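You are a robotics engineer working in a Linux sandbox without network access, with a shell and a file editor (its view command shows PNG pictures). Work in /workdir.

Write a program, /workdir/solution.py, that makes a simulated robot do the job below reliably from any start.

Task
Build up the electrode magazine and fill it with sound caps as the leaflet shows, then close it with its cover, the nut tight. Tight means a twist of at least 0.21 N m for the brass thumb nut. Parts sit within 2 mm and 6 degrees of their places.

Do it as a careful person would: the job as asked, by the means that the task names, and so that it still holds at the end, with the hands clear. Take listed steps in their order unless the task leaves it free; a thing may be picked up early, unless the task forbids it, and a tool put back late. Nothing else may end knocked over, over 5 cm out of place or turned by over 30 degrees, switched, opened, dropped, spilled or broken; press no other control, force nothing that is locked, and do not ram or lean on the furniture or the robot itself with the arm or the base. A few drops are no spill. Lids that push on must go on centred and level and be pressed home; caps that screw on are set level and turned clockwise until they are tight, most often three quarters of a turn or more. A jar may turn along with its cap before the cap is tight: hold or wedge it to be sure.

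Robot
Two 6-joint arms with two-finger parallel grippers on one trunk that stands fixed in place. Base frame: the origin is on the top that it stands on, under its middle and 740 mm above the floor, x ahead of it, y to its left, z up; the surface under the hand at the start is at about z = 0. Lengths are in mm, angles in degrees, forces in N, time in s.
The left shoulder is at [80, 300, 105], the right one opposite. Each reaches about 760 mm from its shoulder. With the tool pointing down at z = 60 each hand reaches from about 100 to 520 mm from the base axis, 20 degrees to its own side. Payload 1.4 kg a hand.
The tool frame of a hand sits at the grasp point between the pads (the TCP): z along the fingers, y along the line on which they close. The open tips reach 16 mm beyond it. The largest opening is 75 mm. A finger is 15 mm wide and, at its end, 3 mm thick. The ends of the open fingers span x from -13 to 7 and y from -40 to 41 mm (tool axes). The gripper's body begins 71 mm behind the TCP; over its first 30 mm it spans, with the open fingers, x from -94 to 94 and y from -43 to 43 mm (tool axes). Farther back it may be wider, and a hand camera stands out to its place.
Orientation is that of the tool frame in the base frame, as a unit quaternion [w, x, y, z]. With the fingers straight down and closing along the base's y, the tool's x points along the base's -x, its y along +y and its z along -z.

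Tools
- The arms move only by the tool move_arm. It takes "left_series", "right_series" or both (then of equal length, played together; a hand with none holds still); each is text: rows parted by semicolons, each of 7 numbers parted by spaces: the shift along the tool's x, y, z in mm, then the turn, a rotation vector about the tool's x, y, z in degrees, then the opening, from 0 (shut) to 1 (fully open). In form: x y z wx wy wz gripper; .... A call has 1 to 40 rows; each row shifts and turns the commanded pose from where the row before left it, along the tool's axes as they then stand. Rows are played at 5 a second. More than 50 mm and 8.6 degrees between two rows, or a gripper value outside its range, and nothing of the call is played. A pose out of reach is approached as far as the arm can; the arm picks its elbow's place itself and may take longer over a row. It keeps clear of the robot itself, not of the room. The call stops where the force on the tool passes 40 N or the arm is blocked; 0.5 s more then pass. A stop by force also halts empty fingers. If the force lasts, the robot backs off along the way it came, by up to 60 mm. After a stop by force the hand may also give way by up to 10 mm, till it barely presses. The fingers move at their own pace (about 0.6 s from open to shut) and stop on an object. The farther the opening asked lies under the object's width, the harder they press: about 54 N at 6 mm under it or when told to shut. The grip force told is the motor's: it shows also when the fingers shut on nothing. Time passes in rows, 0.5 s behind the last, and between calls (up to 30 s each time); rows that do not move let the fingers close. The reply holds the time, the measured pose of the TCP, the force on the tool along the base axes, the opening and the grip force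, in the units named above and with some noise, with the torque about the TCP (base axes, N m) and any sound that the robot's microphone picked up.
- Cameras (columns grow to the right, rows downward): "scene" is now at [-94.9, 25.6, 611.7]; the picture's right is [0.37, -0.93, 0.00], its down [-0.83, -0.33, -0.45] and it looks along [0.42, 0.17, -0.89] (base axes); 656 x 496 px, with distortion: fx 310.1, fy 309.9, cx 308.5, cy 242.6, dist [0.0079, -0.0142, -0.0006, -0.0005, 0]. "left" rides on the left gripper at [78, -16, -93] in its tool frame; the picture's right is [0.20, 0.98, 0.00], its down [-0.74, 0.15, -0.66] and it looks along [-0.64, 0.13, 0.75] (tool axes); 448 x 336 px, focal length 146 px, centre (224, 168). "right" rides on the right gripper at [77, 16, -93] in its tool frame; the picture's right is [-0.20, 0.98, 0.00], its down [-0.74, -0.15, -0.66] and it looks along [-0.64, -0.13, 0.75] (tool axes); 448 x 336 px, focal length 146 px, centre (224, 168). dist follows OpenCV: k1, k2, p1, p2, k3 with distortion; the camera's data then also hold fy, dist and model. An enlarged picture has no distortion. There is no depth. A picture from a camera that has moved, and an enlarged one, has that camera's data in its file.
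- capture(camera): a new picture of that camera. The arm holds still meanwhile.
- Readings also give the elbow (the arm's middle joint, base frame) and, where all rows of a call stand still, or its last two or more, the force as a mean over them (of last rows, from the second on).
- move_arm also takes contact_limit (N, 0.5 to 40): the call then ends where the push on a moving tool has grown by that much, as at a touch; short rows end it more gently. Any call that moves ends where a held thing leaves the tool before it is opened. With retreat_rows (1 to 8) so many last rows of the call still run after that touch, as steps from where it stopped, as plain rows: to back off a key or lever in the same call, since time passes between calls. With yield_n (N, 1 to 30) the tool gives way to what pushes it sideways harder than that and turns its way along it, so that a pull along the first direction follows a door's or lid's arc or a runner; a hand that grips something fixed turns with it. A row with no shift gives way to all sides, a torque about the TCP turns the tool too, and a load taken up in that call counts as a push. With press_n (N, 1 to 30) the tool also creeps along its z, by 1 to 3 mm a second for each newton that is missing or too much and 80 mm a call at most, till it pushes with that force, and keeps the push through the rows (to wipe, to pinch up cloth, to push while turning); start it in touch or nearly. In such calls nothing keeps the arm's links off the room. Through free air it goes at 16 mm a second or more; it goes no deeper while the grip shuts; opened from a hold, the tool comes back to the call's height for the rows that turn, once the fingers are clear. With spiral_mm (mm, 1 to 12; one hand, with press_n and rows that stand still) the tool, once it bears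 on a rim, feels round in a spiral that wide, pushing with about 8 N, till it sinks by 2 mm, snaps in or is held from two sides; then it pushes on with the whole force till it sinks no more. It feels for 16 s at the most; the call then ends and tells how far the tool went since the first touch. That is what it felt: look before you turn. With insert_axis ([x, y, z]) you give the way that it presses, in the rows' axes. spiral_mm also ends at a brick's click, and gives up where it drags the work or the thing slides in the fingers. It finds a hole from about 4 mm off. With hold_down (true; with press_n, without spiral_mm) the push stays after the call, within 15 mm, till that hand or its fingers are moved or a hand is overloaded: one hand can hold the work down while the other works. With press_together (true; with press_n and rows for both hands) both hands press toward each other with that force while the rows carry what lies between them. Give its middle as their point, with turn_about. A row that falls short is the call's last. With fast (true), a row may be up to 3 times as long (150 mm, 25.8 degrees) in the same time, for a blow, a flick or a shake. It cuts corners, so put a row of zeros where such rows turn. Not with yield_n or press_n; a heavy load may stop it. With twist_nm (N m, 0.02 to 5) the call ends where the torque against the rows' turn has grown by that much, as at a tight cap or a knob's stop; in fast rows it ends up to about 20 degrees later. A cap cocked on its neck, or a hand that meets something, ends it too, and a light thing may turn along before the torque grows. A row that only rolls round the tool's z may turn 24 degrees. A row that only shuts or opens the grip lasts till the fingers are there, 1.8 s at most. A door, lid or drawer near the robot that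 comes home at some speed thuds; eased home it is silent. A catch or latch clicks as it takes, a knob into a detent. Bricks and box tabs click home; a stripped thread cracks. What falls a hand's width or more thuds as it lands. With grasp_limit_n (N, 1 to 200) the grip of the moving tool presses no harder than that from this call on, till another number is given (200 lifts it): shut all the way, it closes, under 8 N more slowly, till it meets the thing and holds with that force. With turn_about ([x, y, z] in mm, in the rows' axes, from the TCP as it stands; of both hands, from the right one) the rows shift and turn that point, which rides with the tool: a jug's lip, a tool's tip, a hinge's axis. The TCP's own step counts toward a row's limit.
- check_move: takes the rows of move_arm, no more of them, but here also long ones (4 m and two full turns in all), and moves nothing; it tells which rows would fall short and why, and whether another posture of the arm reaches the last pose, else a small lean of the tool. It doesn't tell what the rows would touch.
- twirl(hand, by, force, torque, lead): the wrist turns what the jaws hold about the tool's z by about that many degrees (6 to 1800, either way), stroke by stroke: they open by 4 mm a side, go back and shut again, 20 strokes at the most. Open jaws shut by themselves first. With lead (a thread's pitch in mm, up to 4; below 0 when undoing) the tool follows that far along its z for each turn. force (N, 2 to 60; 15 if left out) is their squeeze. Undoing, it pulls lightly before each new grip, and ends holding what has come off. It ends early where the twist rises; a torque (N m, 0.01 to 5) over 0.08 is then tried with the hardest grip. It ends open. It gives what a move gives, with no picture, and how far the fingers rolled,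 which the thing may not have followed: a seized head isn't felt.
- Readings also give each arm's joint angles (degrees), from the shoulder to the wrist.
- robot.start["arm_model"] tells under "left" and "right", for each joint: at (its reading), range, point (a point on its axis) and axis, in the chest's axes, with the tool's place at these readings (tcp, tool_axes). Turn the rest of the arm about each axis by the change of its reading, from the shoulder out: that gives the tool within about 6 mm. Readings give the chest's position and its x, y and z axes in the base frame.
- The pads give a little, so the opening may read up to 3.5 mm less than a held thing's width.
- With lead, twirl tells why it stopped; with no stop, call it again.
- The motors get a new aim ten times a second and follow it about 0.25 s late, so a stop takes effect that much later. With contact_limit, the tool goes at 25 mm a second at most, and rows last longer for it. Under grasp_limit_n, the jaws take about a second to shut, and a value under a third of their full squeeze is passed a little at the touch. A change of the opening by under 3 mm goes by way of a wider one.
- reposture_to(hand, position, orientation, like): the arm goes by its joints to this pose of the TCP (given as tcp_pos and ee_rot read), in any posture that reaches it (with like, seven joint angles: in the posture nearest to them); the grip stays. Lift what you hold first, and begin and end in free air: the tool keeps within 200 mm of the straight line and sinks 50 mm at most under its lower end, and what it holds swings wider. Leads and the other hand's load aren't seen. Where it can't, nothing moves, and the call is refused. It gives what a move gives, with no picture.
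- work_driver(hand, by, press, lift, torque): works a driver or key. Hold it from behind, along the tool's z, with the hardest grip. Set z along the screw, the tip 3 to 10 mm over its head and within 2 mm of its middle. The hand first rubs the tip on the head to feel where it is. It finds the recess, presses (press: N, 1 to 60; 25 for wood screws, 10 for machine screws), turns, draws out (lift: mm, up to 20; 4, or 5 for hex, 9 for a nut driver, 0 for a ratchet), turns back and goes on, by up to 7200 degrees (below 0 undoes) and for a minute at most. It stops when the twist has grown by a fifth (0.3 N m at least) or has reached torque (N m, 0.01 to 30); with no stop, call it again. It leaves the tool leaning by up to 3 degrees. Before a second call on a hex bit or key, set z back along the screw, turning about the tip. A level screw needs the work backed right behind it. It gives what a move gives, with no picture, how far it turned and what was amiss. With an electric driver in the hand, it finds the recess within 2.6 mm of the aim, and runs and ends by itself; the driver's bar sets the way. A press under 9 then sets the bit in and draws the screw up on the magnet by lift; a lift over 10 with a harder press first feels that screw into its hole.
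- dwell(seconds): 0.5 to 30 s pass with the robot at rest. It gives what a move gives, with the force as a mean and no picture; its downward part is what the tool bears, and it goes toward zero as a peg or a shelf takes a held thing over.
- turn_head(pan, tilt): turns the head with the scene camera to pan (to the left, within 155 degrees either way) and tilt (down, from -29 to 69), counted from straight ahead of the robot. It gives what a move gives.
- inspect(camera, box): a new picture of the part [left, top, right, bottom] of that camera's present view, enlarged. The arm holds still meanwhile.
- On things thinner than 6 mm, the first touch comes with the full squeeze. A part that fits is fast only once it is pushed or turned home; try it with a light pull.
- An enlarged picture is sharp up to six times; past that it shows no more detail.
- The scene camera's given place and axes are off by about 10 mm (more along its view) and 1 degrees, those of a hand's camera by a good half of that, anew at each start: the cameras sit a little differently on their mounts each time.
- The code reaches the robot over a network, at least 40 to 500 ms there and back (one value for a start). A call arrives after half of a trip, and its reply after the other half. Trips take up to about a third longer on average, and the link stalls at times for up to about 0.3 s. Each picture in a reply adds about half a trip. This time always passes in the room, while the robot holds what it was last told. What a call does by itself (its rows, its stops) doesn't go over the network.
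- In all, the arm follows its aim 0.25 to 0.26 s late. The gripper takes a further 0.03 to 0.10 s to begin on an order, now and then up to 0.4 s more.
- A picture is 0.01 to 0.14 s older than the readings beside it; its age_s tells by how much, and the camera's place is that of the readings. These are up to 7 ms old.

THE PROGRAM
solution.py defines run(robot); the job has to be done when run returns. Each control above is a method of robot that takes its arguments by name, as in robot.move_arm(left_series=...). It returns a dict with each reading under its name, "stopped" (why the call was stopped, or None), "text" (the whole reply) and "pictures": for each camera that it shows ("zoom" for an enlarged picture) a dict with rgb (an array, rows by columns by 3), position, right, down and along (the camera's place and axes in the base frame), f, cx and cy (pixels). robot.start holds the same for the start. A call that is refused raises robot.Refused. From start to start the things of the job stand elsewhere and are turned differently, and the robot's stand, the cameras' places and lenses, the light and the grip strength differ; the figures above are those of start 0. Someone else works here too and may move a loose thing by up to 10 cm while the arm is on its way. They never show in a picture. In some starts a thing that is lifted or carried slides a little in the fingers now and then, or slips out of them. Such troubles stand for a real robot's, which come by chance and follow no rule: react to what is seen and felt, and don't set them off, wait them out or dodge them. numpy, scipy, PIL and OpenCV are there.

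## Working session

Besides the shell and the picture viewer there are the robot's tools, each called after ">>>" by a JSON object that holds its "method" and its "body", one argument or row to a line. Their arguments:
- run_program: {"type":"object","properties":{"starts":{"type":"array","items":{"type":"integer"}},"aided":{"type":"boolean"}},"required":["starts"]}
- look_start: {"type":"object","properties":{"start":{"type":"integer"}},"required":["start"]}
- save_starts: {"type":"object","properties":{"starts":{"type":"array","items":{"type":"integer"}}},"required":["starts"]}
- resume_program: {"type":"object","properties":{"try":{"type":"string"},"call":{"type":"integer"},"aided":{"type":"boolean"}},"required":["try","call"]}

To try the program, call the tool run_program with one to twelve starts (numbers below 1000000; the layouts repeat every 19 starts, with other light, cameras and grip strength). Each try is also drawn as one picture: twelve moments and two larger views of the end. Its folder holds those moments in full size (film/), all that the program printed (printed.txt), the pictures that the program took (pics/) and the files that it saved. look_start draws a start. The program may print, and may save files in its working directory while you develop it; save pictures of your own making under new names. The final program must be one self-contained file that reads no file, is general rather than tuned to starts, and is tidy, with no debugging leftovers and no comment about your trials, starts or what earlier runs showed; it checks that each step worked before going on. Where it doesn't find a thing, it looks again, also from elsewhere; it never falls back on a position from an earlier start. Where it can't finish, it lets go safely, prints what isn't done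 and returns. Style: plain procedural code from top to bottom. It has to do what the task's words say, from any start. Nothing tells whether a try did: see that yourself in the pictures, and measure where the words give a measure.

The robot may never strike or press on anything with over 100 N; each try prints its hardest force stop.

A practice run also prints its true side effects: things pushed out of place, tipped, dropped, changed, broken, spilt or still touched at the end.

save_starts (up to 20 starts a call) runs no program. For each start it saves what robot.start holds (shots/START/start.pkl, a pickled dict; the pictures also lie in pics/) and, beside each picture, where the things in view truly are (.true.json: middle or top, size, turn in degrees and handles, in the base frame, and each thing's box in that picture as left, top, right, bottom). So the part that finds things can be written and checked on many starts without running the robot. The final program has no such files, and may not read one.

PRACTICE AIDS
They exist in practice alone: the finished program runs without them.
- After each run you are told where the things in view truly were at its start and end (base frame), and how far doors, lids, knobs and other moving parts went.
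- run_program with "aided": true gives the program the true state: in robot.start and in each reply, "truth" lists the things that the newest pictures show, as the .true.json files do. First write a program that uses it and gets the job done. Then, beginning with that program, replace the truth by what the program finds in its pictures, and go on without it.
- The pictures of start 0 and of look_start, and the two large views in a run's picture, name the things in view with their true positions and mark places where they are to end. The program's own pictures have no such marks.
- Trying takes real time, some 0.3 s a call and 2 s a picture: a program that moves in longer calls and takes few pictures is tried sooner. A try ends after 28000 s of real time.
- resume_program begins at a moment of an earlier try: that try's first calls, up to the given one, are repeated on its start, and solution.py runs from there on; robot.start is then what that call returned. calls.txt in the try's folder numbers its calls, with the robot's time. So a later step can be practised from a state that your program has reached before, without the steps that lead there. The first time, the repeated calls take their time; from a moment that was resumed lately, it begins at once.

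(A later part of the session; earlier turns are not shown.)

>>> {"method": "run_program", "body": {
  "starts": [4,23,42,61,80,99,5,24,43,62,81],
  "aided": true
}}

```text
start 4: the program ran to its end; ended at 510 s after 303 calls; force stops 0; side effects: none; picture: runs/035_start4/film.png
truly, at the start (base frame, mm): black cap carrier middle [154.0, -177.0, 13.0], turned -53.0 degrees; red end stop middle [543.0, -406.0, 15.0], turned 6.0 degrees; domed copper cap middle [768.0, -151.0, 11.0], turned -89.0 degrees; domed copper cap middle [512.0, -109.0, 11.0], turned -30.0 degrees; pointed silver cap middle [652.0, -79.0, 12.0], turned 70.0 degrees; domed copper cap middle [546.0, -301.0, 15.0], turned -41.0 degrees; pointed silver cap middle [680.0, -453.0, 12.0], turned -17.0 degrees; pointed silver cap middle [527.0, -483.0, 12.0], turned 65.0 degrees; domed copper cap middle [235.0, -273.0, 11.0], turned -167.0 degrees; domed copper cap middle [277.0, -210.0, 11.0], turned 57.0 degrees; pointed silver cap middle [280.0, -264.0, 12.0], turned 85.0 degrees; domed copper cap middle [325.0, -322.0, 11.0], turned 98.0 degrees; clear magazine cover middle [271.0, 182.0, 8.0], turned 140.0 degrees; brass thumb nut middle [547.0, -29.0, 9.0], turned 165.0 degrees; vacuum flask middle [375.0, 530.0, 127.0], turned -45.0 degrees; leaflet middle [654.0, 219.0, 133.0], turned -45.0 degrees
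truly, at the end (base frame, mm): black cap carrier middle [392.0, -159.0, 37.0], turned -45.0 degrees; domed copper cap middle [335.0, -171.0, 35.0], turned 66.0 degrees; domed copper cap middle [512.0, -109.0, 11.0], turned -30.0 degrees; pointed silver cap middle [619.0, -41.0, 12.0], turned 32.0 degrees; domed copper cap middle [546.0, -301.0, 15.0], turned -41.0 degrees; domed copper cap middle [235.0, -273.0, 11.0], turned -167.0 degrees; domed copper cap middle [277.0, -210.0, 11.0], turned 57.0 degrees; pointed silver cap middle [280.0, -264.0, 12.0], turned 85.0 degrees; domed copper cap middle [325.0, -322.0, 11.0], turned 98.0 degrees; clear magazine cover middle [271.0, 182.0, 8.0], turned 140.0 degrees; brass thumb nut middle [364.0, 2.0, 9.0], turned 119.0 degrees; white spatter guard middle [-297.0, 424.0, 8.0], turned -45.0 degrees
Not done: the nut is not tight.

start 23: the program ran to its end; ended at 218 s after 165 calls; force stops 0; side effects: none; picture: runs/035_start23/film.png
truly, at the start (base frame, mm): black cap carrier middle [154.0, -177.0, 13.0], turned -53.0 degrees; red end stop middle [543.0, -406.0, 15.0], turned 6.0 degrees; domed copper cap middle [768.0, -151.0, 11.0], turned -89.0 degrees; domed copper cap middle [512.0, -109.0, 11.0], turned -30.0 degrees; pointed silver cap middle [652.0, -79.0, 12.0], turned 70.0 degrees; domed copper cap middle [546.0, -301.0, 15.0], turned -41.0 degrees; pointed silver cap middle [680.0, -453.0, 12.0], turned -17.0 degrees; pointed silver cap middle [527.0, -483.0, 12.0], turned 65.0 degrees; domed copper cap middle [235.0, -273.0, 11.0], turned -167.0 degrees; domed copper cap middle [277.0, -210.0, 11.0], turned 57.0 degrees; pointed silver cap middle [280.0, -264.0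, 12.0], turned 85.0 degrees; domed copper cap middle [325.0, -322.0, 11.0], turned 98.0 degrees; clear magazine cover middle [271.0, 182.0, 8.0], turned 140.0 degrees; brass thumb nut middle [547.0, -29.0, 9.0], turned 165.0 degrees; vacuum flask middle [375.0, 530.0, 127.0], turned -45.0 degrees; leaflet middle [654.0, 219.0, 133.0], turned -45.0 degrees
truly, at the end (base frame, mm): black cap carrier middle [392.0, -159.0, 37.0], turned -46.0 degrees; red end stop middle [543.0, -406.0, 15.0], turned 6.0 degrees; domed copper cap middle [336.0, -171.0, 35.0], turned -133.0 degrees; domed copper cap middle [512.0, -109.0, 11.0], turned -30.0 degrees; pointed silver cap middle [620.0, -40.0, 12.0], turned -6.0 degrees; domed copper cap middle [546.0, -301.0, 15.0], turned -41.0 degrees; pointed silver cap middle [680.0, -453.0, 12.0], turned -17.0 degrees; pointed silver cap middle [527.0, -483.0, 12.0], turned 65.0 degrees; domed copper cap middle [235.0, -273.0, 11.0], turned -167.0 degrees; domed copper cap middle [277.0, -210.0, 11.0], turned 57.0 degrees; pointed silver cap middle [280.0, -264.0, 12.0], turned 85.0 degrees; domed copper cap middle [325.0, -322.0, 11.0], turned 98.0 degrees; clear magazine cover middle [271.0, 182.0, 8.0], turned 140.0 degrees; brass thumb nut middle [547.0, -29.0, 9.0], turned 165.0 degrees
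Not done: the nut is not tight.

start 42: the program ran to its end; ended at 200 s after 165 calls; force stops 0; side effects: none; picture: runs/035_start42/film.png
truly, at the start (base frame, mm): black cap carrier middle [154.0, -177.0, 13.0], turned -53.0 degrees; red end stop middle [543.0, -406.0, 15.0], turned 6.0 degrees; domed copper cap middle [768.0, -151.0, 11.0], turned -89.0 degrees; domed copper cap middle [512.0, -109.0, 11.0], turned -30.0 degrees; pointed silver cap middle [652.0, -79.0, 12.0], turned 70.0 degrees; domed copper cap middle [546.0, -301.0, 15.0], turned -41.0 degrees; pointed silver cap middle [680.0, -453.0, 12.0], turned -17.0 degrees; pointed silver cap middle [527.0, -483.0, 12.0], turned 65.0 degrees; domed copper cap middle [235.0, -273.0, 11.0], turned -167.0 degrees; domed copper cap middle [277.0, -210.0, 11.0], turned 57.0 degrees; pointed silver cap middle [280.0, -264.0, 12.0], turned 85.0 degrees; domed copper cap middle [325.0, -322.0, 11.0], turned 98.0 degrees; clear magazine cover middle [271.0, 182.0, 8.0], turned 140.0 degrees; brass thumb nut middle [547.0, -29.0, 9.0], turned 165.0 degrees; vacuum flask middle [375.0, 530.0, 127.0], turned -45.0 degrees; leaflet middle [654.0, 219.0, 133.0], turned -45.0 degrees
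truly, at the end (base frame, mm): black cap carrier middle [392.0, -159.0, 37.0], turned -46.0 degrees; red end stop middle [543.0, -406.0, 15.0], turned 6.0 degrees; domed copper cap middle [336.0, -171.0, 35.0], turned -144.0 degrees; domed copper cap middle [512.0, -109.0, 11.0], turned -30.0 degrees; pointed silver cap middle [615.0, -30.0, 12.0], turned 59.0 degrees; domed copper cap middle [546.0, -301.0, 15.0], turned -41.0 degrees; pointed silver cap middle [680.0, -453.0, 12.0], turned -17.0 degrees; pointed silver cap middle [527.0, -483.0, 12.0], turned 65.0 degrees; domed copper cap middle [235.0, -273.0, 11.0], turned -167.0 degrees; domed copper cap middle [277.0, -210.0, 11.0], turned 57.0 degrees; pointed silver cap middle [280.0, -264.0, 12.0], turned 85.0 degrees; domed copper cap middle [325.0, -322.0, 11.0], turned 98.0 degrees; clear magazine cover middle [271.0, 182.0, 8.0], turned 140.0 degrees; brass thumb nut middle [547.0, -29.0, 9.0], turned 165.0 degrees
Not done: the nut is not tight.

start 61: the program ran to its end; ended at 195 s after 161 calls; force stops 0; side effects: none; picture: runs/035_start61/film.png
truly, at the start (base frame, mm): black cap carrier middle [154.0, -177.0, 13.0], turned -53.0 degrees; red end stop middle [543.0, -406.0, 15.0], turned 6.0 degrees; domed copper cap middle [768.0, -151.0, 11.0], turned -89.0 degrees; domed copper cap middle [512.0, -109.0, 11.0], turned -30.0 degrees; pointed silver cap middle [652.0, -79.0, 12.0], turned 70.0 degrees; domed copper cap middle [546.0, -301.0, 15.0], turned -41.0 degrees; pointed silver cap middle [680.0, -453.0, 12.0], turned -17.0 degrees; pointed silver cap middle [527.0, -483.0, 12.0], turned 65.0 degrees; domed copper cap middle [235.0, -273.0, 11.0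], turned -167.0 degrees; domed copper cap middle [277.0, -210.0, 11.0], turned 57.0 degrees; pointed silver cap middle [280.0, -264.0, 12.0], turned 85.0 degrees; domed copper cap middle [325.0, -322.0, 11.0], turned 98.0 degrees; clear magazine cover middle [271.0, 182.0, 8.0], turned 140.0 degrees; brass thumb nut middle [547.0, -29.0, 9.0], turned 165.0 degrees; vacuum flask middle [375.0, 530.0, 127.0], turned -45.0 degrees; leaflet middle [654.0, 219.0, 133.0], turned -45.0 degrees
truly, at the end (base frame, mm): black cap carrier middle [392.0, -159.0, 37.0], turned -45.0 degrees; red end stop middle [543.0, -406.0, 15.0], turned 6.0 degrees; domed copper cap middle [335.0, -171.0, 35.0], turned -136.0 degrees; domed copper cap middle [512.0, -109.0, 11.0], turned -30.0 degrees; pointed silver cap middle [645.0, -63.0, 12.0], turned 59.0 degrees; domed copper cap middle [546.0, -301.0, 15.0], turned -41.0 degrees; pointed silver cap middle [680.0, -453.0, 12.0], turned -17.0 degrees; pointed silver cap middle [527.0, -483.0, 12.0], turned 65.0 degrees; domed copper cap middle [235.0, -273.0, 11.0], turned -167.0 degrees; domed copper cap middle [277.0, -210.0, 11.0], turned 57.0 degrees; pointed silver cap middle [280.0, -264.0, 12.0], turned 85.0 degrees; domed copper cap middle [325.0, -322.0, 11.0], turned 98.0 degrees; clear magazine cover middle [271.0, 182.0, 8.0], turned 140.0 degrees; brass thumb nut middle [547.0, -29.0, 9.0], turned 165.0 degrees
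Not done: the nut is not tight.

start 80: the program ran to its end; ended at 284 s after 194 calls; force stops 0; side effects: none; picture: runs/035_start80/film.png
truly, at the start (base frame, mm): black cap carrier middle [154.0, -177.0, 13.0], turned -53.0 degrees; red end stop middle [543.0, -406.0, 15.0], turned 6.0 degrees; domed copper cap middle [768.0, -151.0, 11.0], turned -89.0 degrees; domed copper cap middle [512.0, -109.0, 11.0], turned -30.0 degrees; pointed silver cap middle [652.0, -79.0, 12.0], turned 70.0 degrees; domed copper cap middle [546.0, -301.0, 15.0], turned -41.0 degrees; pointed silver cap middle [680.0, -453.0, 12.0], turned -17.0 degrees; pointed silver cap middle [527.0, -483.0, 12.0], turned 65.0 degrees; domed copper cap middle [235.0, -273.0, 11.0], turned -167.0 degrees; domed copper cap middle [277.0, -210.0, 11.0], turned 57.0 degrees; pointed silver cap middle [280.0, -264.0, 12.0], turned 85.0 degrees; domed copper cap middle [325.0, -322.0, 11.0], turned 98.0 degrees; clear magazine cover middle [271.0, 182.0, 8.0], turned 140.0 degrees; brass thumb nut middle [547.0, -29.0, 9.0], turned 165.0 degrees; vacuum flask middle [375.0, 530.0, 127.0], turned -45.0 degrees; leaflet middle [654.0, 219.0, 133.0], turned -45.0 degrees
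truly, at the end (base frame, mm): black cap carrier middle [392.0, -159.0, 37.0], turned -46.0 degrees; red end stop middle [543.0, -406.0, 15.0], turned 6.0 degrees; domed copper cap middle [335.0, -171.0, 35.0], turned 80.0 degrees; domed copper cap middle [512.0, -109.0, 11.0], turned -30.0 degrees; pointed silver cap middle [652.0, -79.0, 12.0], turned 70.0 degrees; domed copper cap middle [546.0, -301.0, 15.0], turned -41.0 degrees; domed copper cap middle [235.0, -273.0, 11.0], turned -167.0 degrees; domed copper cap middle [277.0, -210.0, 11.0], turned 57.0 degrees; pointed silver cap middle [280.0, -264.0, 12.0], turned 85.0 degrees; domed copper cap middle [325.0, -322.0, 11.0], turned 98.0 degrees; clear magazine cover middle [271.0, 182.0, 8.0], turned 140.0 degrees; brass thumb nut middle [547.0, -29.0, 9.0], turned 165.0 degrees; white spatter guard middle [-297.0, 424.0, 8.0], turned -45.0 degrees
Not done: the nut is not tight.

start 99: the program ran to its end; ended at 651 s after 551 calls; force stops 1, the hardest at 40 N; side effects: none; picture: runs/035_start99/film.png
truly, at the start (base frame, mm): black cap carrier middle [154.0, -177.0, 13.0], turned -53.0 degrees; red end stop middle [543.0, -406.0, 15.0], turned 6.0 degrees; domed copper cap middle [768.0, -151.0, 11.0], turned -89.0 degrees; domed copper cap middle [512.0, -109.0, 11.0], turned -30.0 degrees; pointed silver cap middle [652.0, -79.0, 12.0], turned 70.0 degrees; domed copper cap middle [546.0, -301.0, 15.0], turned -41.0 degrees; pointed silver cap middle [680.0, -453.0, 12.0], turned -17.0 degrees; pointed silver cap middle [527.0, -483.0, 12.0], turned 65.0 degrees; domed copper cap middle [235.0, -273.0, 11.0], turned -167.0 degrees; domed copper cap middle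 [277.0, -210.0, 11.0], turned 57.0 degrees; pointed silver cap middle [280.0, -264.0, 12.0], turned 85.0 degrees; domed copper cap middle [325.0, -322.0, 11.0], turned 98.0 degrees; clear magazine cover middle [271.0, 182.0, 8.0], turned 140.0 degrees; brass thumb nut middle [547.0, -29.0, 9.0], turned 165.0 degrees; vacuum flask middle [375.0, 530.0, 127.0], turned -45.0 degrees; leaflet middle [654.0, 219.0, 133.0], turned -45.0 degrees
truly, at the end (base frame, mm): black cap carrier middle [393.0, -159.0, 37.0], turned -45.0 degrees; red end stop middle [543.0, -406.0, 15.0], turned 6.0 degrees; domed copper cap middle [716.0, -151.0, 8.0], turned 105.0 degrees; domed copper cap middle [512.0, -109.0, 11.0], turned -30.0 degrees; pointed silver cap middle [652.0, -79.0, 12.0], turned 70.0 degrees; domed copper cap middle [546.0, -301.0, 15.0], turned -41.0 degrees; pointed silver cap middle [680.0, -453.0, 12.0], turned -17.0 degrees; pointed silver cap middle [527.0, -483.0, 12.0], turned 65.0 degrees; domed copper cap middle [235.0, -273.0, 11.0], turned -167.0 degrees; domed copper cap middle [277.0, -210.0, 11.0], turned 57.0 degrees; pointed silver cap middle [280.0, -264.0, 12.0], turned 85.0 degrees; domed copper cap middle [325.0, -322.0, 11.0], turned 98.0 degrees; clear magazine cover middle [271.0, 182.0, 8.0], turned 140.0 degrees; brass thumb nut middle [547.0, -29.0, 9.0], turned 165.0 degrees

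start 5: the program ran to its end; ended at 698 s after 516 calls; force stops 0; side effects: none; picture: runs/035_start5/film.png
truly, at the start (base frame, mm): black cap carrier middle [168.0, -23.0, 13.0], turned -68.0 degrees; red end stop middle [488.0, -274.0, 11.0], turned 164.0 degrees; domed copper cap middle [183.0, -209.0, 11.0], turned 11.0 degrees; pointed silver cap middle [248.0, -398.0, 16.0], turned 45.0 degrees; domed copper cap middle [326.0, -550.0, 15.0], turned -127.0 degrees; pointed silver cap middle [445.0, -434.0, 12.0], turned -175.0 degrees; pointed silver cap middle [184.0, -658.0, 12.0], turned -83.0 degrees; domed copper cap middle [483.0, -376.0, 11.0], turned 154.0 degrees; domed copper cap middle [256.0, -470.0, 15.0], turned -128.0 degrees; pointed silver cap middle [429.0, -319.0, 12.0], turned 89.0 degrees; domed copper cap middle [504.0, -133.0, 11.0], turned 85.0 degrees; clear magazine cover middle [292.0, 218.0, 8.0], turned 11.0 degrees; brass thumb nut middle [471.0, 9.0, 9.0], turned 52.0 degrees; burnt welding cap middle [284.0, -507.0, 14.0], turned -82.0 degrees; blue cap tray middle [305.0, -479.0, 5.0], turned -82.0 degrees; burnt welding cap middle [319.0, -405.0, 14.0], turned -82.0 degrees
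truly, at the end (base frame, mm): black cap carrier middle [315.0, -240.0, 37.0], turned -90.0 degrees; red end stop middle [488.0, -274.0, 11.0], turned 164.0 degrees; domed copper cap middle [117.0, -353.0, 11.0], turned 0.0 degrees; domed copper cap middle [183.0, -209.0, 11.0], turned 11.0 degrees; pointed silver cap middle [248.0, -398.0, 16.0], turned 45.0 degrees; domed copper cap middle [326.0, -550.0, 15.0], turned -127.0 degrees; pointed silver cap middle [445.0, -434.0, 12.0], turned -175.0 degrees; pointed silver cap middle [184.0, -658.0, 12.0], turned -83.0 degrees; domed copper cap middle [483.0, -376.0, 11.0], turned 154.0 degrees; domed copper cap middle [256.0, -470.0, 15.0], turned -128.0 degrees; pointed silver cap middle [429.0, -319.0, 12.0], turned 89.0 degrees; domed copper cap middle [504.0, -133.0, 11.0], turned 85.0 degrees; clear magazine cover middle [292.0, 218.0, 8.0], turned 11.0 degrees; brass thumb nut middle [471.0, 9.0, 9.0], turned 52.0 degrees

start 24: the program ran to its end; ended at 398 s after 679 calls; force stops 0; side effects: none; picture: runs/035_start24/film.png
truly, at the start (base frame, mm): black cap carrier middle [168.0, -23.0, 13.0], turned -68.0 degrees; red end stop middle [488.0, -274.0, 11.0], turned 164.0 degrees; domed copper cap middle [183.0, -209.0, 11.0], turned 11.0 degrees; pointed silver cap middle [248.0, -398.0, 16.0], turned 45.0 degrees; domed copper cap middle [326.0, -550.0, 15.0], turned -127.0 degrees; pointed silver cap middle [445.0, -434.0, 12.0], turned -175.0 degrees; pointed silver cap middle [184.0, -658.0, 12.0], turned -83.0 degrees; domed copper cap middle [483.0, -376.0, 11.0], turned 154.0 degrees; domed copper cap middle [256.0, -470.0, 15.0], turned -128.0 degrees;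 pointed silver cap middle [429.0, -319.0, 12.0], turned 89.0 degrees; domed copper cap middle [504.0, -133.0, 11.0], turned 85.0 degrees; clear magazine cover middle [292.0, 218.0, 8.0], turned 11.0 degrees; brass thumb nut middle [471.0, 9.0, 9.0], turned 52.0 degrees; burnt welding cap middle [284.0, -507.0, 14.0], turned -82.0 degrees; blue cap tray middle [305.0, -479.0, 5.0], turned -82.0 degrees; burnt welding cap middle [319.0, -405.0, 14.0], turned -82.0 degrees
truly, at the end (base frame, mm): black cap carrier middle [315.0, -240.0, 37.0], turned -90.0 degrees; red end stop middle [488.0, -274.0, 11.0], turned 164.0 degrees; domed copper cap middle [117.0, -353.0, 11.0], turned 0.0 degrees; domed copper cap middle [183.0, -209.0, 11.0], turned 11.0 degrees; pointed silver cap middle [248.0, -398.0, 16.0], turned 45.0 degrees; domed copper cap middle [326.0, -550.0, 15.0], turned -127.0 degrees; pointed silver cap middle [445.0, -434.0, 12.0], turned -175.0 degrees; pointed silver cap middle [184.0, -658.0, 12.0], turned -83.0 degrees; domed copper cap middle [483.0, -376.0, 11.0], turned 154.0 degrees; domed copper cap middle [256.0, -470.0, 15.0], turned -128.0 degrees; pointed silver cap middle [429.0, -319.0, 12.0], turned 89.0 degrees; domed copper cap middle [504.0, -133.0, 11.0], turned 85.0 degrees; clear magazine cover middle [292.0, 218.0, 8.0], turned 11.0 degrees; brass thumb nut middle [471.0, 9.0, 9.0], turned 52.0 degrees
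Not done: 1 x copper cap not in place.
Not done: the nut is not tight.

start 43: the program ran to its end; ended at 594 s after 573 calls; force stops 0; side effects: none; picture: runs/035_start43/film.png
truly, at the start (base frame, mm): black cap carrier middle [168.0, -23.0, 13.0], turned -68.0 degrees; red end stop middle [488.0, -274.0, 11.0], turned 164.0 degrees; domed copper cap middle [183.0, -209.0, 11.0], turned 11.0 degrees; pointed silver cap middle [248.0, -398.0, 16.0], turned 45.0 degrees; domed copper cap middle [326.0, -550.0, 15.0], turned -127.0 degrees; pointed silver cap middle [445.0, -434.0, 12.0], turned -175.0 degrees; pointed silver cap middle [184.0, -658.0, 12.0], turned -83.0 degrees; domed copper cap middle [483.0, -376.0, 11.0], turned 154.0 degrees; domed copper cap middle [256.0, -470.0, 15.0], turned -128.0 degrees; pointed silver cap middle [429.0, -319.0, 12.0], turned 89.0 degrees; domed copper cap middle [504.0, -133.0, 11.0], turned 85.0 degrees; clear magazine cover middle [292.0, 218.0, 8.0], turned 11.0 degrees; brass thumb nut middle [471.0, 9.0, 9.0], turned 52.0 degrees; burnt welding cap middle [284.0, -507.0, 14.0], turned -82.0 degrees; blue cap tray middle [305.0, -479.0, 5.0], turned -82.0 degrees; burnt welding cap middle [319.0, -405.0, 14.0], turned -82.0 degrees
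truly, at the end (base frame, mm): black cap carrier middle [315.0, -240.0, 37.0], turned -91.0 degrees; red end stop middle [488.0, -274.0, 11.0], turned 164.0 degrees; domed copper cap middle [183.0, -209.0, 11.0], turned 11.0 degrees; pointed silver cap middle [248.0, -398.0, 16.0], turned 45.0 degrees; domed copper cap middle [326.0, -550.0, 15.0], turned -127.0 degrees; pointed silver cap middle [445.0, -434.0, 12.0], turned -175.0 degrees; pointed silver cap middle [184.0, -658.0, 12.0], turned -83.0 degrees; domed copper cap middle [483.0, -376.0, 11.0], turned 154.0 degrees; domed copper cap middle [256.0, -470.0, 15.0], turned -128.0 degrees; pointed silver cap middle [429.0, -319.0, 12.0], turned 89.0 degrees; domed copper cap middle [504.0, -133.0, 11.0], turned 85.0 degrees; clear magazine cover middle [292.0, 218.0, 8.0], turned 11.0 degrees; brass thumb nut middle [471.0, 9.0, 9.0], turned 52.0 degrees

start 62: the program ran to its end; ended at 498 s after 680 calls; force stops 0; side effects: none; picture: runs/035_start62/film.png
truly, at the start (base frame, mm): black cap carrier middle [168.0, -23.0, 13.0], turned -68.0 degrees; red end stop middle [488.0, -274.0, 11.0], turned 164.0 degrees; domed copper cap middle [183.0, -209.0, 11.0], turned 11.0 degrees; pointed silver cap middle [248.0, -398.0, 16.0], turned 45.0 degrees; domed copper cap middle [326.0, -550.0, 15.0], turned -127.0 degrees; pointed silver cap middle [445.0, -434.0, 12.0], turned -175.0 degrees; pointed silver cap middle [184.0, -658.0, 12.0], turned -83.0 degrees; domed copper cap middle [483.0, -376.0, 11.0], turned 154.0 degrees; domed copper cap middle [256.0, -470.0, 15.0], turned -128.0 degrees; pointed silver cap middle [429.0, -319.0, 12.0], turned 89.0 degrees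; domed copper cap middle [504.0, -133.0, 11.0], turned 85.0 degrees; clear magazine cover middle [292.0, 218.0, 8.0], turned 11.0 degrees; brass thumb nut middle [471.0, 9.0, 9.0], turned 52.0 degrees; burnt welding cap middle [284.0, -507.0, 14.0], turned -82.0 degrees; blue cap tray middle [305.0, -479.0, 5.0], turned -82.0 degrees; burnt welding cap middle [319.0, -405.0, 14.0], turned -82.0 degrees
truly, at the end (base frame, mm): black cap carrier middle [315.0, -240.0, 37.0], turned -90.0 degrees; red end stop middle [488.0, -274.0, 11.0], turned 164.0 degrees; domed copper cap middle [117.0, -353.0, 11.0], turned 0.0 degrees; domed copper cap middle [183.0, -209.0, 11.0], turned 11.0 degrees; pointed silver cap middle [248.0, -398.0, 16.0], turned 45.0 degrees; domed copper cap middle [326.0, -550.0, 15.0], turned -127.0 degrees; pointed silver cap middle [445.0, -434.0, 12.0], turned -175.0 degrees; pointed silver cap middle [184.0, -658.0, 12.0], turned -83.0 degrees; domed copper cap middle [483.0, -376.0, 11.0], turned 154.0 degrees; domed copper cap middle [256.0, -470.0, 15.0], turned -128.0 degrees; pointed silver cap middle [429.0, -319.0, 12.0], turned 89.0 degrees; domed copper cap middle [504.0, -133.0, 11.0], turned 85.0 degrees; clear magazine cover middle [292.0, 218.0, 8.0], turned 11.0 degrees; brass thumb nut middle [471.0, 9.0, 9.0], turned 52.0 degrees
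Not done: 1 x copper cap not in place.
Not done: the nut is not tight.

start 81: the program ran to its end; ended at 548 s after 680 calls; force stops 0; side effects: none; picture: runs/035_start81/film.png
truly, at the start (base frame, mm): black cap carrier middle [168.0, -23.0, 13.0], turned -68.0 degrees; red end stop middle [488.0, -274.0, 11.0], turned 164.0 degrees; domed copper cap middle [183.0, -209.0, 11.0], turned 11.0 degrees; pointed silver cap middle [248.0, -398.0, 16.0], turned 45.0 degrees; domed copper cap middle [326.0, -550.0, 15.0], turned -127.0 degrees; pointed silver cap middle [445.0, -434.0, 12.0], turned -175.0 degrees; pointed silver cap middle [184.0, -658.0, 12.0], turned -83.0 degrees; domed copper cap middle [483.0, -376.0, 11.0], turned 154.0 degrees; domed copper cap middle [256.0, -470.0, 15.0], turned -128.0 degrees; pointed silver cap middle [429.0, -319.0, 12.0], turned 89.0 degrees; domed copper cap middle [504.0, -133.0, 11.0], turned 85.0 degrees; clear magazine cover middle [292.0, 218.0, 8.0], turned 11.0 degrees; brass thumb nut middle [471.0, 9.0, 9.0], turned 52.0 degrees; burnt welding cap middle [284.0, -507.0, 14.0], turned -82.0 degrees; blue cap tray middle [305.0, -479.0, 5.0], turned -82.0 degrees; burnt welding cap middle [319.0, -405.0, 14.0], turned -82.0 degrees
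truly, at the end (base frame, mm): black cap carrier middle [315.0, -240.0, 37.0], turned -90.0 degrees; red end stop middle [488.0, -274.0, 11.0], turned 164.0 degrees; domed copper cap middle [183.0, -209.0, 11.0], turned 11.0 degrees; pointed silver cap middle [248.0, -398.0, 16.0], turned 45.0 degrees; domed copper cap middle [326.0, -550.0, 15.0], turned -127.0 degrees; pointed silver cap middle [445.0, -434.0, 12.0], turned -175.0 degrees; pointed silver cap middle [184.0, -658.0, 12.0], turned -83.0 degrees; domed copper cap middle [483.0, -376.0, 11.0], turned 154.0 degrees; domed copper cap middle [256.0, -470.0, 15.0], turned -128.0 degrees; pointed silver cap middle [429.0, -319.0, 12.0], turned 89.0 degrees; domed copper cap middle [504.0, -133.0, 11.0], turned 85.0 degrees; clear magazine cover middle [292.0, 218.0, 8.0], turned 11.0 degrees; brass thumb nut middle [471.0, 9.0, 9.0], turned 52.0 degrees
Not done: 1 x copper cap not in place.
Not done: the nut is not tight.
```

```bash
cd /workdir; for s in 4 23 42 61 80 99; do echo == $s; grep -n "plan_drag\|draw_nearer\|approach ->\|grip ->\|STOP\|set_down\|seat_part ->\|survey ->\|search_with_hands c" runs/035_start$s/log.txt | cut -c1-170 | tail -n +4 | head -24; done
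```

```text
== 4
48:  84  141.4 seat_part -> True
50:  84  141.4 plan_drag -> right tilt 66.00 q [ 8.2 73.5 36.2  8.3 -5.5 38.4]
60:  94  156.6 approach -> there
61:  94  156.6 draw_nearer right
63: 100  172.4 draw_nearer -> True
65: 100  172.4 search_with_hands copper
72: 124  211.0 approach -> moved
74: 124  211.0 search_with_hands copper
90: 160  270.3 approach -> moved
92: 160  270.3 search_with_hands copper
107: 197  329.6 approach -> there
110: 198  331.9 grip -> False
111: 198  331.9 set_down right
118: 205  347.3 set_down -> True
120: 264  438.9 survey -> True housing [ 393.8 -164.2    0. ] cover [272 178   8]  1.00; burnt [ 324 -326   11]  0.84; burnt [ 276 -213   11]  0.84; burnt [ 234 -276   11
131: 278  466.7 approach -> there
135: 281  471.6 grip -> True
154: 302  501.4 seat_part -> True
== 23
48:  93  119.5 seat_part -> True
50:  93  119.5 plan_drag -> right tilt 66.00 q [ 8.3 72.9 37.3  7.5 -5.6 38.2]
60: 107  136.4 approach -> there
61: 107  136.4 draw_nearer right
63: 113  150.7 draw_nearer -> True
74: 123  161.6 approach -> there
78: 126  165.6 grip -> True
80: 126  165.6   set_down right
87: 135  179.0   set_down -> True
88: 135  179.0 seat_part -> True
99: 147  192.2 approach -> there
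103: 150  196.0 grip -> True
120: 164  210.2 seat_part -> True
== 42
48:  93  112.2 seat_part -> True
50:  93  112.2 plan_drag -> right tilt 66.00 q [ 8.1 73.3 36.4  8.  -6.  38.2]
60: 109  129.2 approach -> there
61: 109  129.2 draw_nearer right
63: 115  142.4 draw_nearer -> True
74: 127  154.5 approach -> there
78: 130  158.0 grip -> True
80: 130  158.0   set_down right
87: 137  168.1   set_down -> True
88: 137  168.1 seat_part -> True
99: 147  177.6 approach -> there
103: 150  180.9 grip -> True
120: 164  192.8 seat_part -> True
== 61
48:  82   96.5 seat_part -> True
50:  82   96.5 plan_drag -> right tilt 66.00 q [ 8.2 73.2 36.6  8.  -6.  38.1]
60:  98  114.6 approach -> there
61:  98  114.6 draw_nearer right
63: 104  128.6 draw_nearer -> True
74: 117  142.1 approach -> there
78: 120  145.4 grip -> True
80: 120  145.4   set_down right
87: 128  157.2   set_down -> True
88: 128  157.2 seat_part -> True
99: 138  166.7 approach -> there
103: 141  170.0 grip -> True
122: 160  187.5 seat_part -> True
== 80
29:  65   98.1   set_down right
36:  74  113.0   set_down -> True
37:  74  113.0 seat_part -> True
48:  86  126.0 approach -> there
52:  89  130.1 grip -> True
75: 115  163.4 seat_part -> True
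77: 115  163.4 plan_drag -> right tilt 64.00 q [ 9.4 73.4 34.4 11.7 -1.  37.5]
90: 134  189.2 approach -> there
91: 134  189.2 draw_nearer right
93: 140  204.5 draw_nearer -> True
104: 150  216.2 approach -> there
108: 153  220.2 grip -> True
110: 153  220.2   set_down right
117: 160  234.5   set_down -> True
118: 160  234.5 seat_part -> True
129: 170  247.4 approach -> there
133: 173  251.6 grip -> True
150: 193  275.8 seat_part -> True
== 99
29: 100  117.6   set_down right
36: 109  131.8   set_down -> True
37: 109  131.8 seat_part -> True
48: 121  143.2 approach -> there
52: 124  147.1 grip -> True
73: 145  170.9 seat_part -> True
75: 145  170.9 plan_drag -> right tilt 66.00 q [ 8.1 73.4 36.3  8.  -5.9 38.1]
85: 157  184.5 approach -> there
86: 157  184.5 draw_nearer right
88: 163  198.6 draw_nearer -> False
90: 191  230.2 survey -> True housing [ 394.9 -156.8   -0. ] cover [271 184   8]  1.00; burnt [ 327 -319   11]  0.84; burnt [ 237 -270   11]  0.84; burnt [ 547 -297   15]
92: 191  230.2 plan_drag -> right tilt 68.00 q [ 8.5 76.1 32.7  6.5 -1.5 43.2]
106: 210  259.1 approach -> there
107: 210  259.1 draw_nearer right
108: 212  263.1   STOPPED move_arm stopped in row 1 (right hand): the force on the tool passed its limit at 40 N (the readings are from after the stop); the commanded pos
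110: 217  271.9 draw_nearer -> True
112: 217  271.9 search_with_hands copper
126: 345  419.7 survey -> True housing [ 394.9 -156.8   -0. ] cover [271 184   8]  1.00; burnt [ 326 -319   11]  0.83; burnt [ 547 -298   15]  0.83; burnt [ 236 -270   11
128: 345  419.7 search_with_hands copper
133: 455  542.6 survey -> True housing [ 394.9 -156.8   -0. ] cover [270 184   8]  1.00; burnt [ 326 -319   11]  0.85; burnt [ 547 -297   15]  0.84; burnt [ 236 -270   11
135: 455  542.6 search_with_hands copper
```

```bash
cd /workdir && for s in 24 43; do echo == $s; awk '/search_with_hands copper/{f=1} f' runs/035_start$s/log.txt | cut -c1-200 | head -48; done
```

```text
== 24
 118  150.1 search_with_hands copper
 126  153.8   plan_grasp -> copper [ 122.9 -348.2   10.9] lean 0.00 right tilt 36.00 q [-61.   11.  135.7  67.9  -3.8   7.9]
 126  153.8 search_with_hands -> ('copper', array([ 122.9, -348.2,   10.9]), 'lean', 0.0, np.float64(0.64))
 126  153.8 plan_grasp -> copper [ 122.9 -348.2   10.9] lean 0.00 right tilt 36.00 q [-61.   11.  135.7  67.9  -3.8   7.9]
 126  153.8 approach right
 128  158.8   CHECK_MOVE ["right hand would fall short: row 28, 31, 33 (row 28: the arm would meet the robot's body; short by 3.0 mm and 1.0 degrees; no clear posture reaches the last pose from here)"
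 129  158.8   CHECK_MOVE ["right hand would fall short: row 33, 34, 35, 36, 37, 38, 39, 40 (row 33: the arm would meet the robot's body; short by 5.0 mm and 2.0 degrees; no clear posture reaches the l
 130  158.8   CHECK_MOVE ["right hand would fall short: row 32, 33, 34, 35, 36 (row 32: the arm would meet the robot's body; short by 3.0 mm and 2.0 degrees; no clear posture reaches the last pose fro
 130  158.8   travel -> False
 130  158.8 approach -> moved
 130  158.8 plan_grasp -> copper [ 122.9 -348.2   10.9] lean 0.00 right tilt 36.00 q [-51.1  11.9 134.8  68.3  -0.9   3.7]
 130  158.8 approach right
 132  160.4   CHECK_MOVE ["right hand would fall short: row 20, 21 (row 20: the arm would meet the robot's body; short by 5.0 mm and 2.0 degrees; no clear posture reaches the last pose from here)"] [N
 133  160.4   CHECK_MOVE ["right hand would fall short: row 20, 31, 33, 36, 38, 39, 40 (row 20: the arm would meet the robot's body; short by 5.0 mm and 2.0 degrees; no clear posture reaches the last 
 134  160.4   CHECK_MOVE ["right hand would fall short: row 27, 28, 31, 33, 36 (row 27: the arm would meet the robot's body; short by 3.0 mm and 2.0 degrees; no clear posture reaches the last pose fro
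 134  160.4   travel -> False
 134  160.4 approach -> moved
 134  160.4 plan_grasp -> copper [ 122.9 -348.2   10.9] lean 0.00 right tilt 36.00 q [-47.7  11.7 134.6  68.9   0.    2.3]
 134  160.4 approach right
 136  162.0   CHECK_MOVE ["right hand would fall short: row 19, 20, 21, 28, 33 (row 19: the arm would meet the robot's body; short by 4.0 mm and 2.0 degrees; no clear posture reaches the last pose fro
 137  162.0   CHECK_MOVE ["right hand would fall short: row 20, 32, 33, 35, 36, 37, 38, 39, 40 (row 20: the arm would meet the robot's body; short by 10.0 mm and 4.0 degrees; no clear posture reaches 
 138  162.0   CHECK_MOVE ["right hand would fall short: row 24, 33, 35, 36 (row 24: the arm would meet the robot's body; short by 5.0 mm and 0.0 degrees; no clear posture reaches the last pose from he
 138  162.0   travel -> False
 138  162.0 approach -> moved
 138  162.0 plan_grasp -> copper [ 122.9 -348.2   10.9] lean 0.00 right tilt 36.00 q [-57.7  11.1 135.1  68.6  -2.8   6.5]
 138  162.0 approach right
 140  163.6   CHECK_MOVE ["right hand would fall short: row 28, 33, 38 (row 28: the arm would meet the robot's body; short by 3.0 mm and 1.0 degrees; no clear posture reaches the last pose from here)"
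 141  163.6   CHECK_MOVE ["right hand would fall short: row 34, 35, 36, 37, 38, 39, 40 (row 34: the arm would meet the robot's body; short by 6.0 mm and 3.0 degrees; no clear posture reaches the last 
 142  163.6   CHECK_MOVE ["right hand would fall short: row 33, 34, 35, 36 (row 33: the arm would meet the robot's body; short by 12.0 mm and 6.0 degrees; no clear posture reaches the last pose from h
 142  163.6   travel -> False
 142  163.6 approach -> moved
 142  163.6 plan_grasp -> copper [ 122.9 -348.2   10.9] lean 0.00 right tilt 36.00 q [-61.   11.  135.7  67.9  -3.8   7.9]
 142  163.6 approach right
 144  165.1   CHECK_MOVE ["right hand would fall short: row 28, 31, 33 (row 28: the arm would meet the robot's body; short by 3.0 mm and 1.0 degrees; no clear posture reaches the last pose from here)"
 145  165.1   CHECK_MOVE ["right hand would fall short: row 33, 34, 35, 36, 37, 38, 39, 40 (row 33: the arm would meet the robot's body; short by 5.0 mm and 2.0 degrees; no clear posture reaches the l
 146  165.1   CHECK_MOVE ["right hand would fall short: row 32, 33, 34, 35, 36 (row 32: the arm would meet the robot's body; short by 3.0 mm and 2.0 degrees; no clear posture reaches the last pose fro
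 146  165.1   travel -> False
 146  165.1 approach -> moved
 146  165.1 plan_grasp -> copper [ 122.9 -348.2   10.9] lean 0.00 right tilt 36.00 q [-47.8  12.  134.7  68.4   0.    2.3]
 146  165.1 approach right
 148  166.7   CHECK_MOVE ["right hand would fall short: row 19, 20, 21, 22, 23, 28, 33, 38 (row 19: the arm would meet the robot's body; short by 4.0 mm and 2.0 degrees; no clear posture reaches the l
 149  166.7   CHECK_MOVE ["right hand would fall short: row 20, 31, 32, 33, 35, 36, 37, 38, 39, 40 (row 20: the arm would meet the robot's body; short by 10.0 mm and 4.0 degrees; no clear posture reac
 150  166.7   CHECK_MOVE ["right hand would fall short: row 24, 28, 33, 34, 35, 36 (row 24: the arm would meet the robot's body; short by 5.0 mm and 0.0 degrees; no clear posture reaches the last pose
 150  166.7   travel -> False
 150  166.7 approach -> moved
 150  166.7 plan_grasp -> copper [ 122.9 -348.2   10.9] lean 0.00 right tilt 36.00 q [-54.3  11.4 134.9  68.7  -1.9   5.1]
 150  166.7 approach right
 152  168.4   CHECK_MOVE ["right hand would fall short: row 33, 38 (row 33: the arm would meet the robot's body; short by 3.0 mm and 1.0 degrees; no clear posture reaches the last pose from here)"] [N
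== 43
 122  139.1 search_with_hands copper
 130  143.4   plan_grasp -> copper [ 111.1 -354.7   11. ] lean 0.00 none
 191  200.8   calibrate left
 195  210.6     find_fingers -> True
 196  210.6     look_at_magazine -> sup 0.73 surp 0.92 n 308 [-6.1 -9.9 -0.9 -0.3 -1.3 -0.1]
 199  213.7     look_at_magazine -> sup 0.59 surp 4.20 n 306 [ 3.   2.9 -1.6 -0.1 -0.1 -0.3]
 202  216.4     look_at_magazine -> sup 0.73 surp 6.25 n 303 [-0.7  1.3  7.4  0.7  0.3 -0.3]
 205  221.8     look_at_magazine -> sup 0.78 surp 1.48 n 301 [ 1.5 -0.3 -0.3  0.  -0.2 -0.3]
 208  225.3     look_at_magazine -> sup 0.77 surp 4.72 n 306 [ 2.6 -0.6 -1.8 -0.4 -0.2 -0.2]
 211  227.9     look_at_magazine -> sup 0.79 surp 1.07 n 292 [-0.3  0.5  1.2  0.2  0.   0.1]
 211  227.9   calibrate -> True zero [-0.   1.1  0.2 -1.9 -0.3 -0.3] base [-7.9 -0.8  4.5  0.1 -1.1 -0.3] mount [-3.5  0.4 -1.2  0.  -0.  -0.3]
 233  245.4 search_with_hands -> ('copper', array([764. , 225.8,   8. ]), 'lean', 90.1, np.float64(0.3)) ('copper', array([ 111.1, -354.7,   11. ]), 'lean', 0.0, np.float64(0.67))
 233  245.4 plan_grasp -> copper [ 111.1 -354.7   11. ] lean 0.00 none
 233  245.4 plan_grasp -> copper [764.  225.8   8. ] lean 90.10 none
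 234  254.3 survey
 295  308.2 survey -> True housing [ 313.4 -242.2   -0. ] cover [290 215   8]  1.00; burnt [ 322 -551   15]  0.86; burnt [ 253 -470   15]  0.84; burnt [ 502 -133   11]  0.82; burnt [ 180 -209   11]  0
 295  308.2 search_with_hands copper
 302  317.6   plan_grasp -> copper [ 112.5 -354.3   10.9] lean 0.00 none
 381  398.6 search_with_hands -> ('copper', array([ 112.5, -354.3,   10.9]), 'lean', 0.0, np.float64(0.71))
 381  398.6 plan_grasp -> copper [ 112.5 -354.3   10.9] lean 0.00 none
 382  407.4 survey
 440  455.7 survey -> True housing [ 313.4 -242.2   -0. ] cover [290 215   8]  1.00; burnt [ 253 -470   15]  0.85; burnt [ 322 -551   15]  0.84; burnt [ 480 -377   11]  0.82; burnt [ 180 -209   11]  0
 440  455.7 search_with_hands copper
 448  464.3   plan_grasp -> copper [ 112.2 -354.9   11. ] lean 0.00 none
 523  542.7 search_with_hands -> ('copper', array([ 112.2, -354.9,   11. ]), 'lean', 0.0, np.float64(0.69))
 523  542.7 plan_grasp -> copper [ 112.2 -354.9   11. ] lean 0.00 none
 524  551.6 survey
 573  594.1 NOTE capped
 573  594.1 END 1101.08
```

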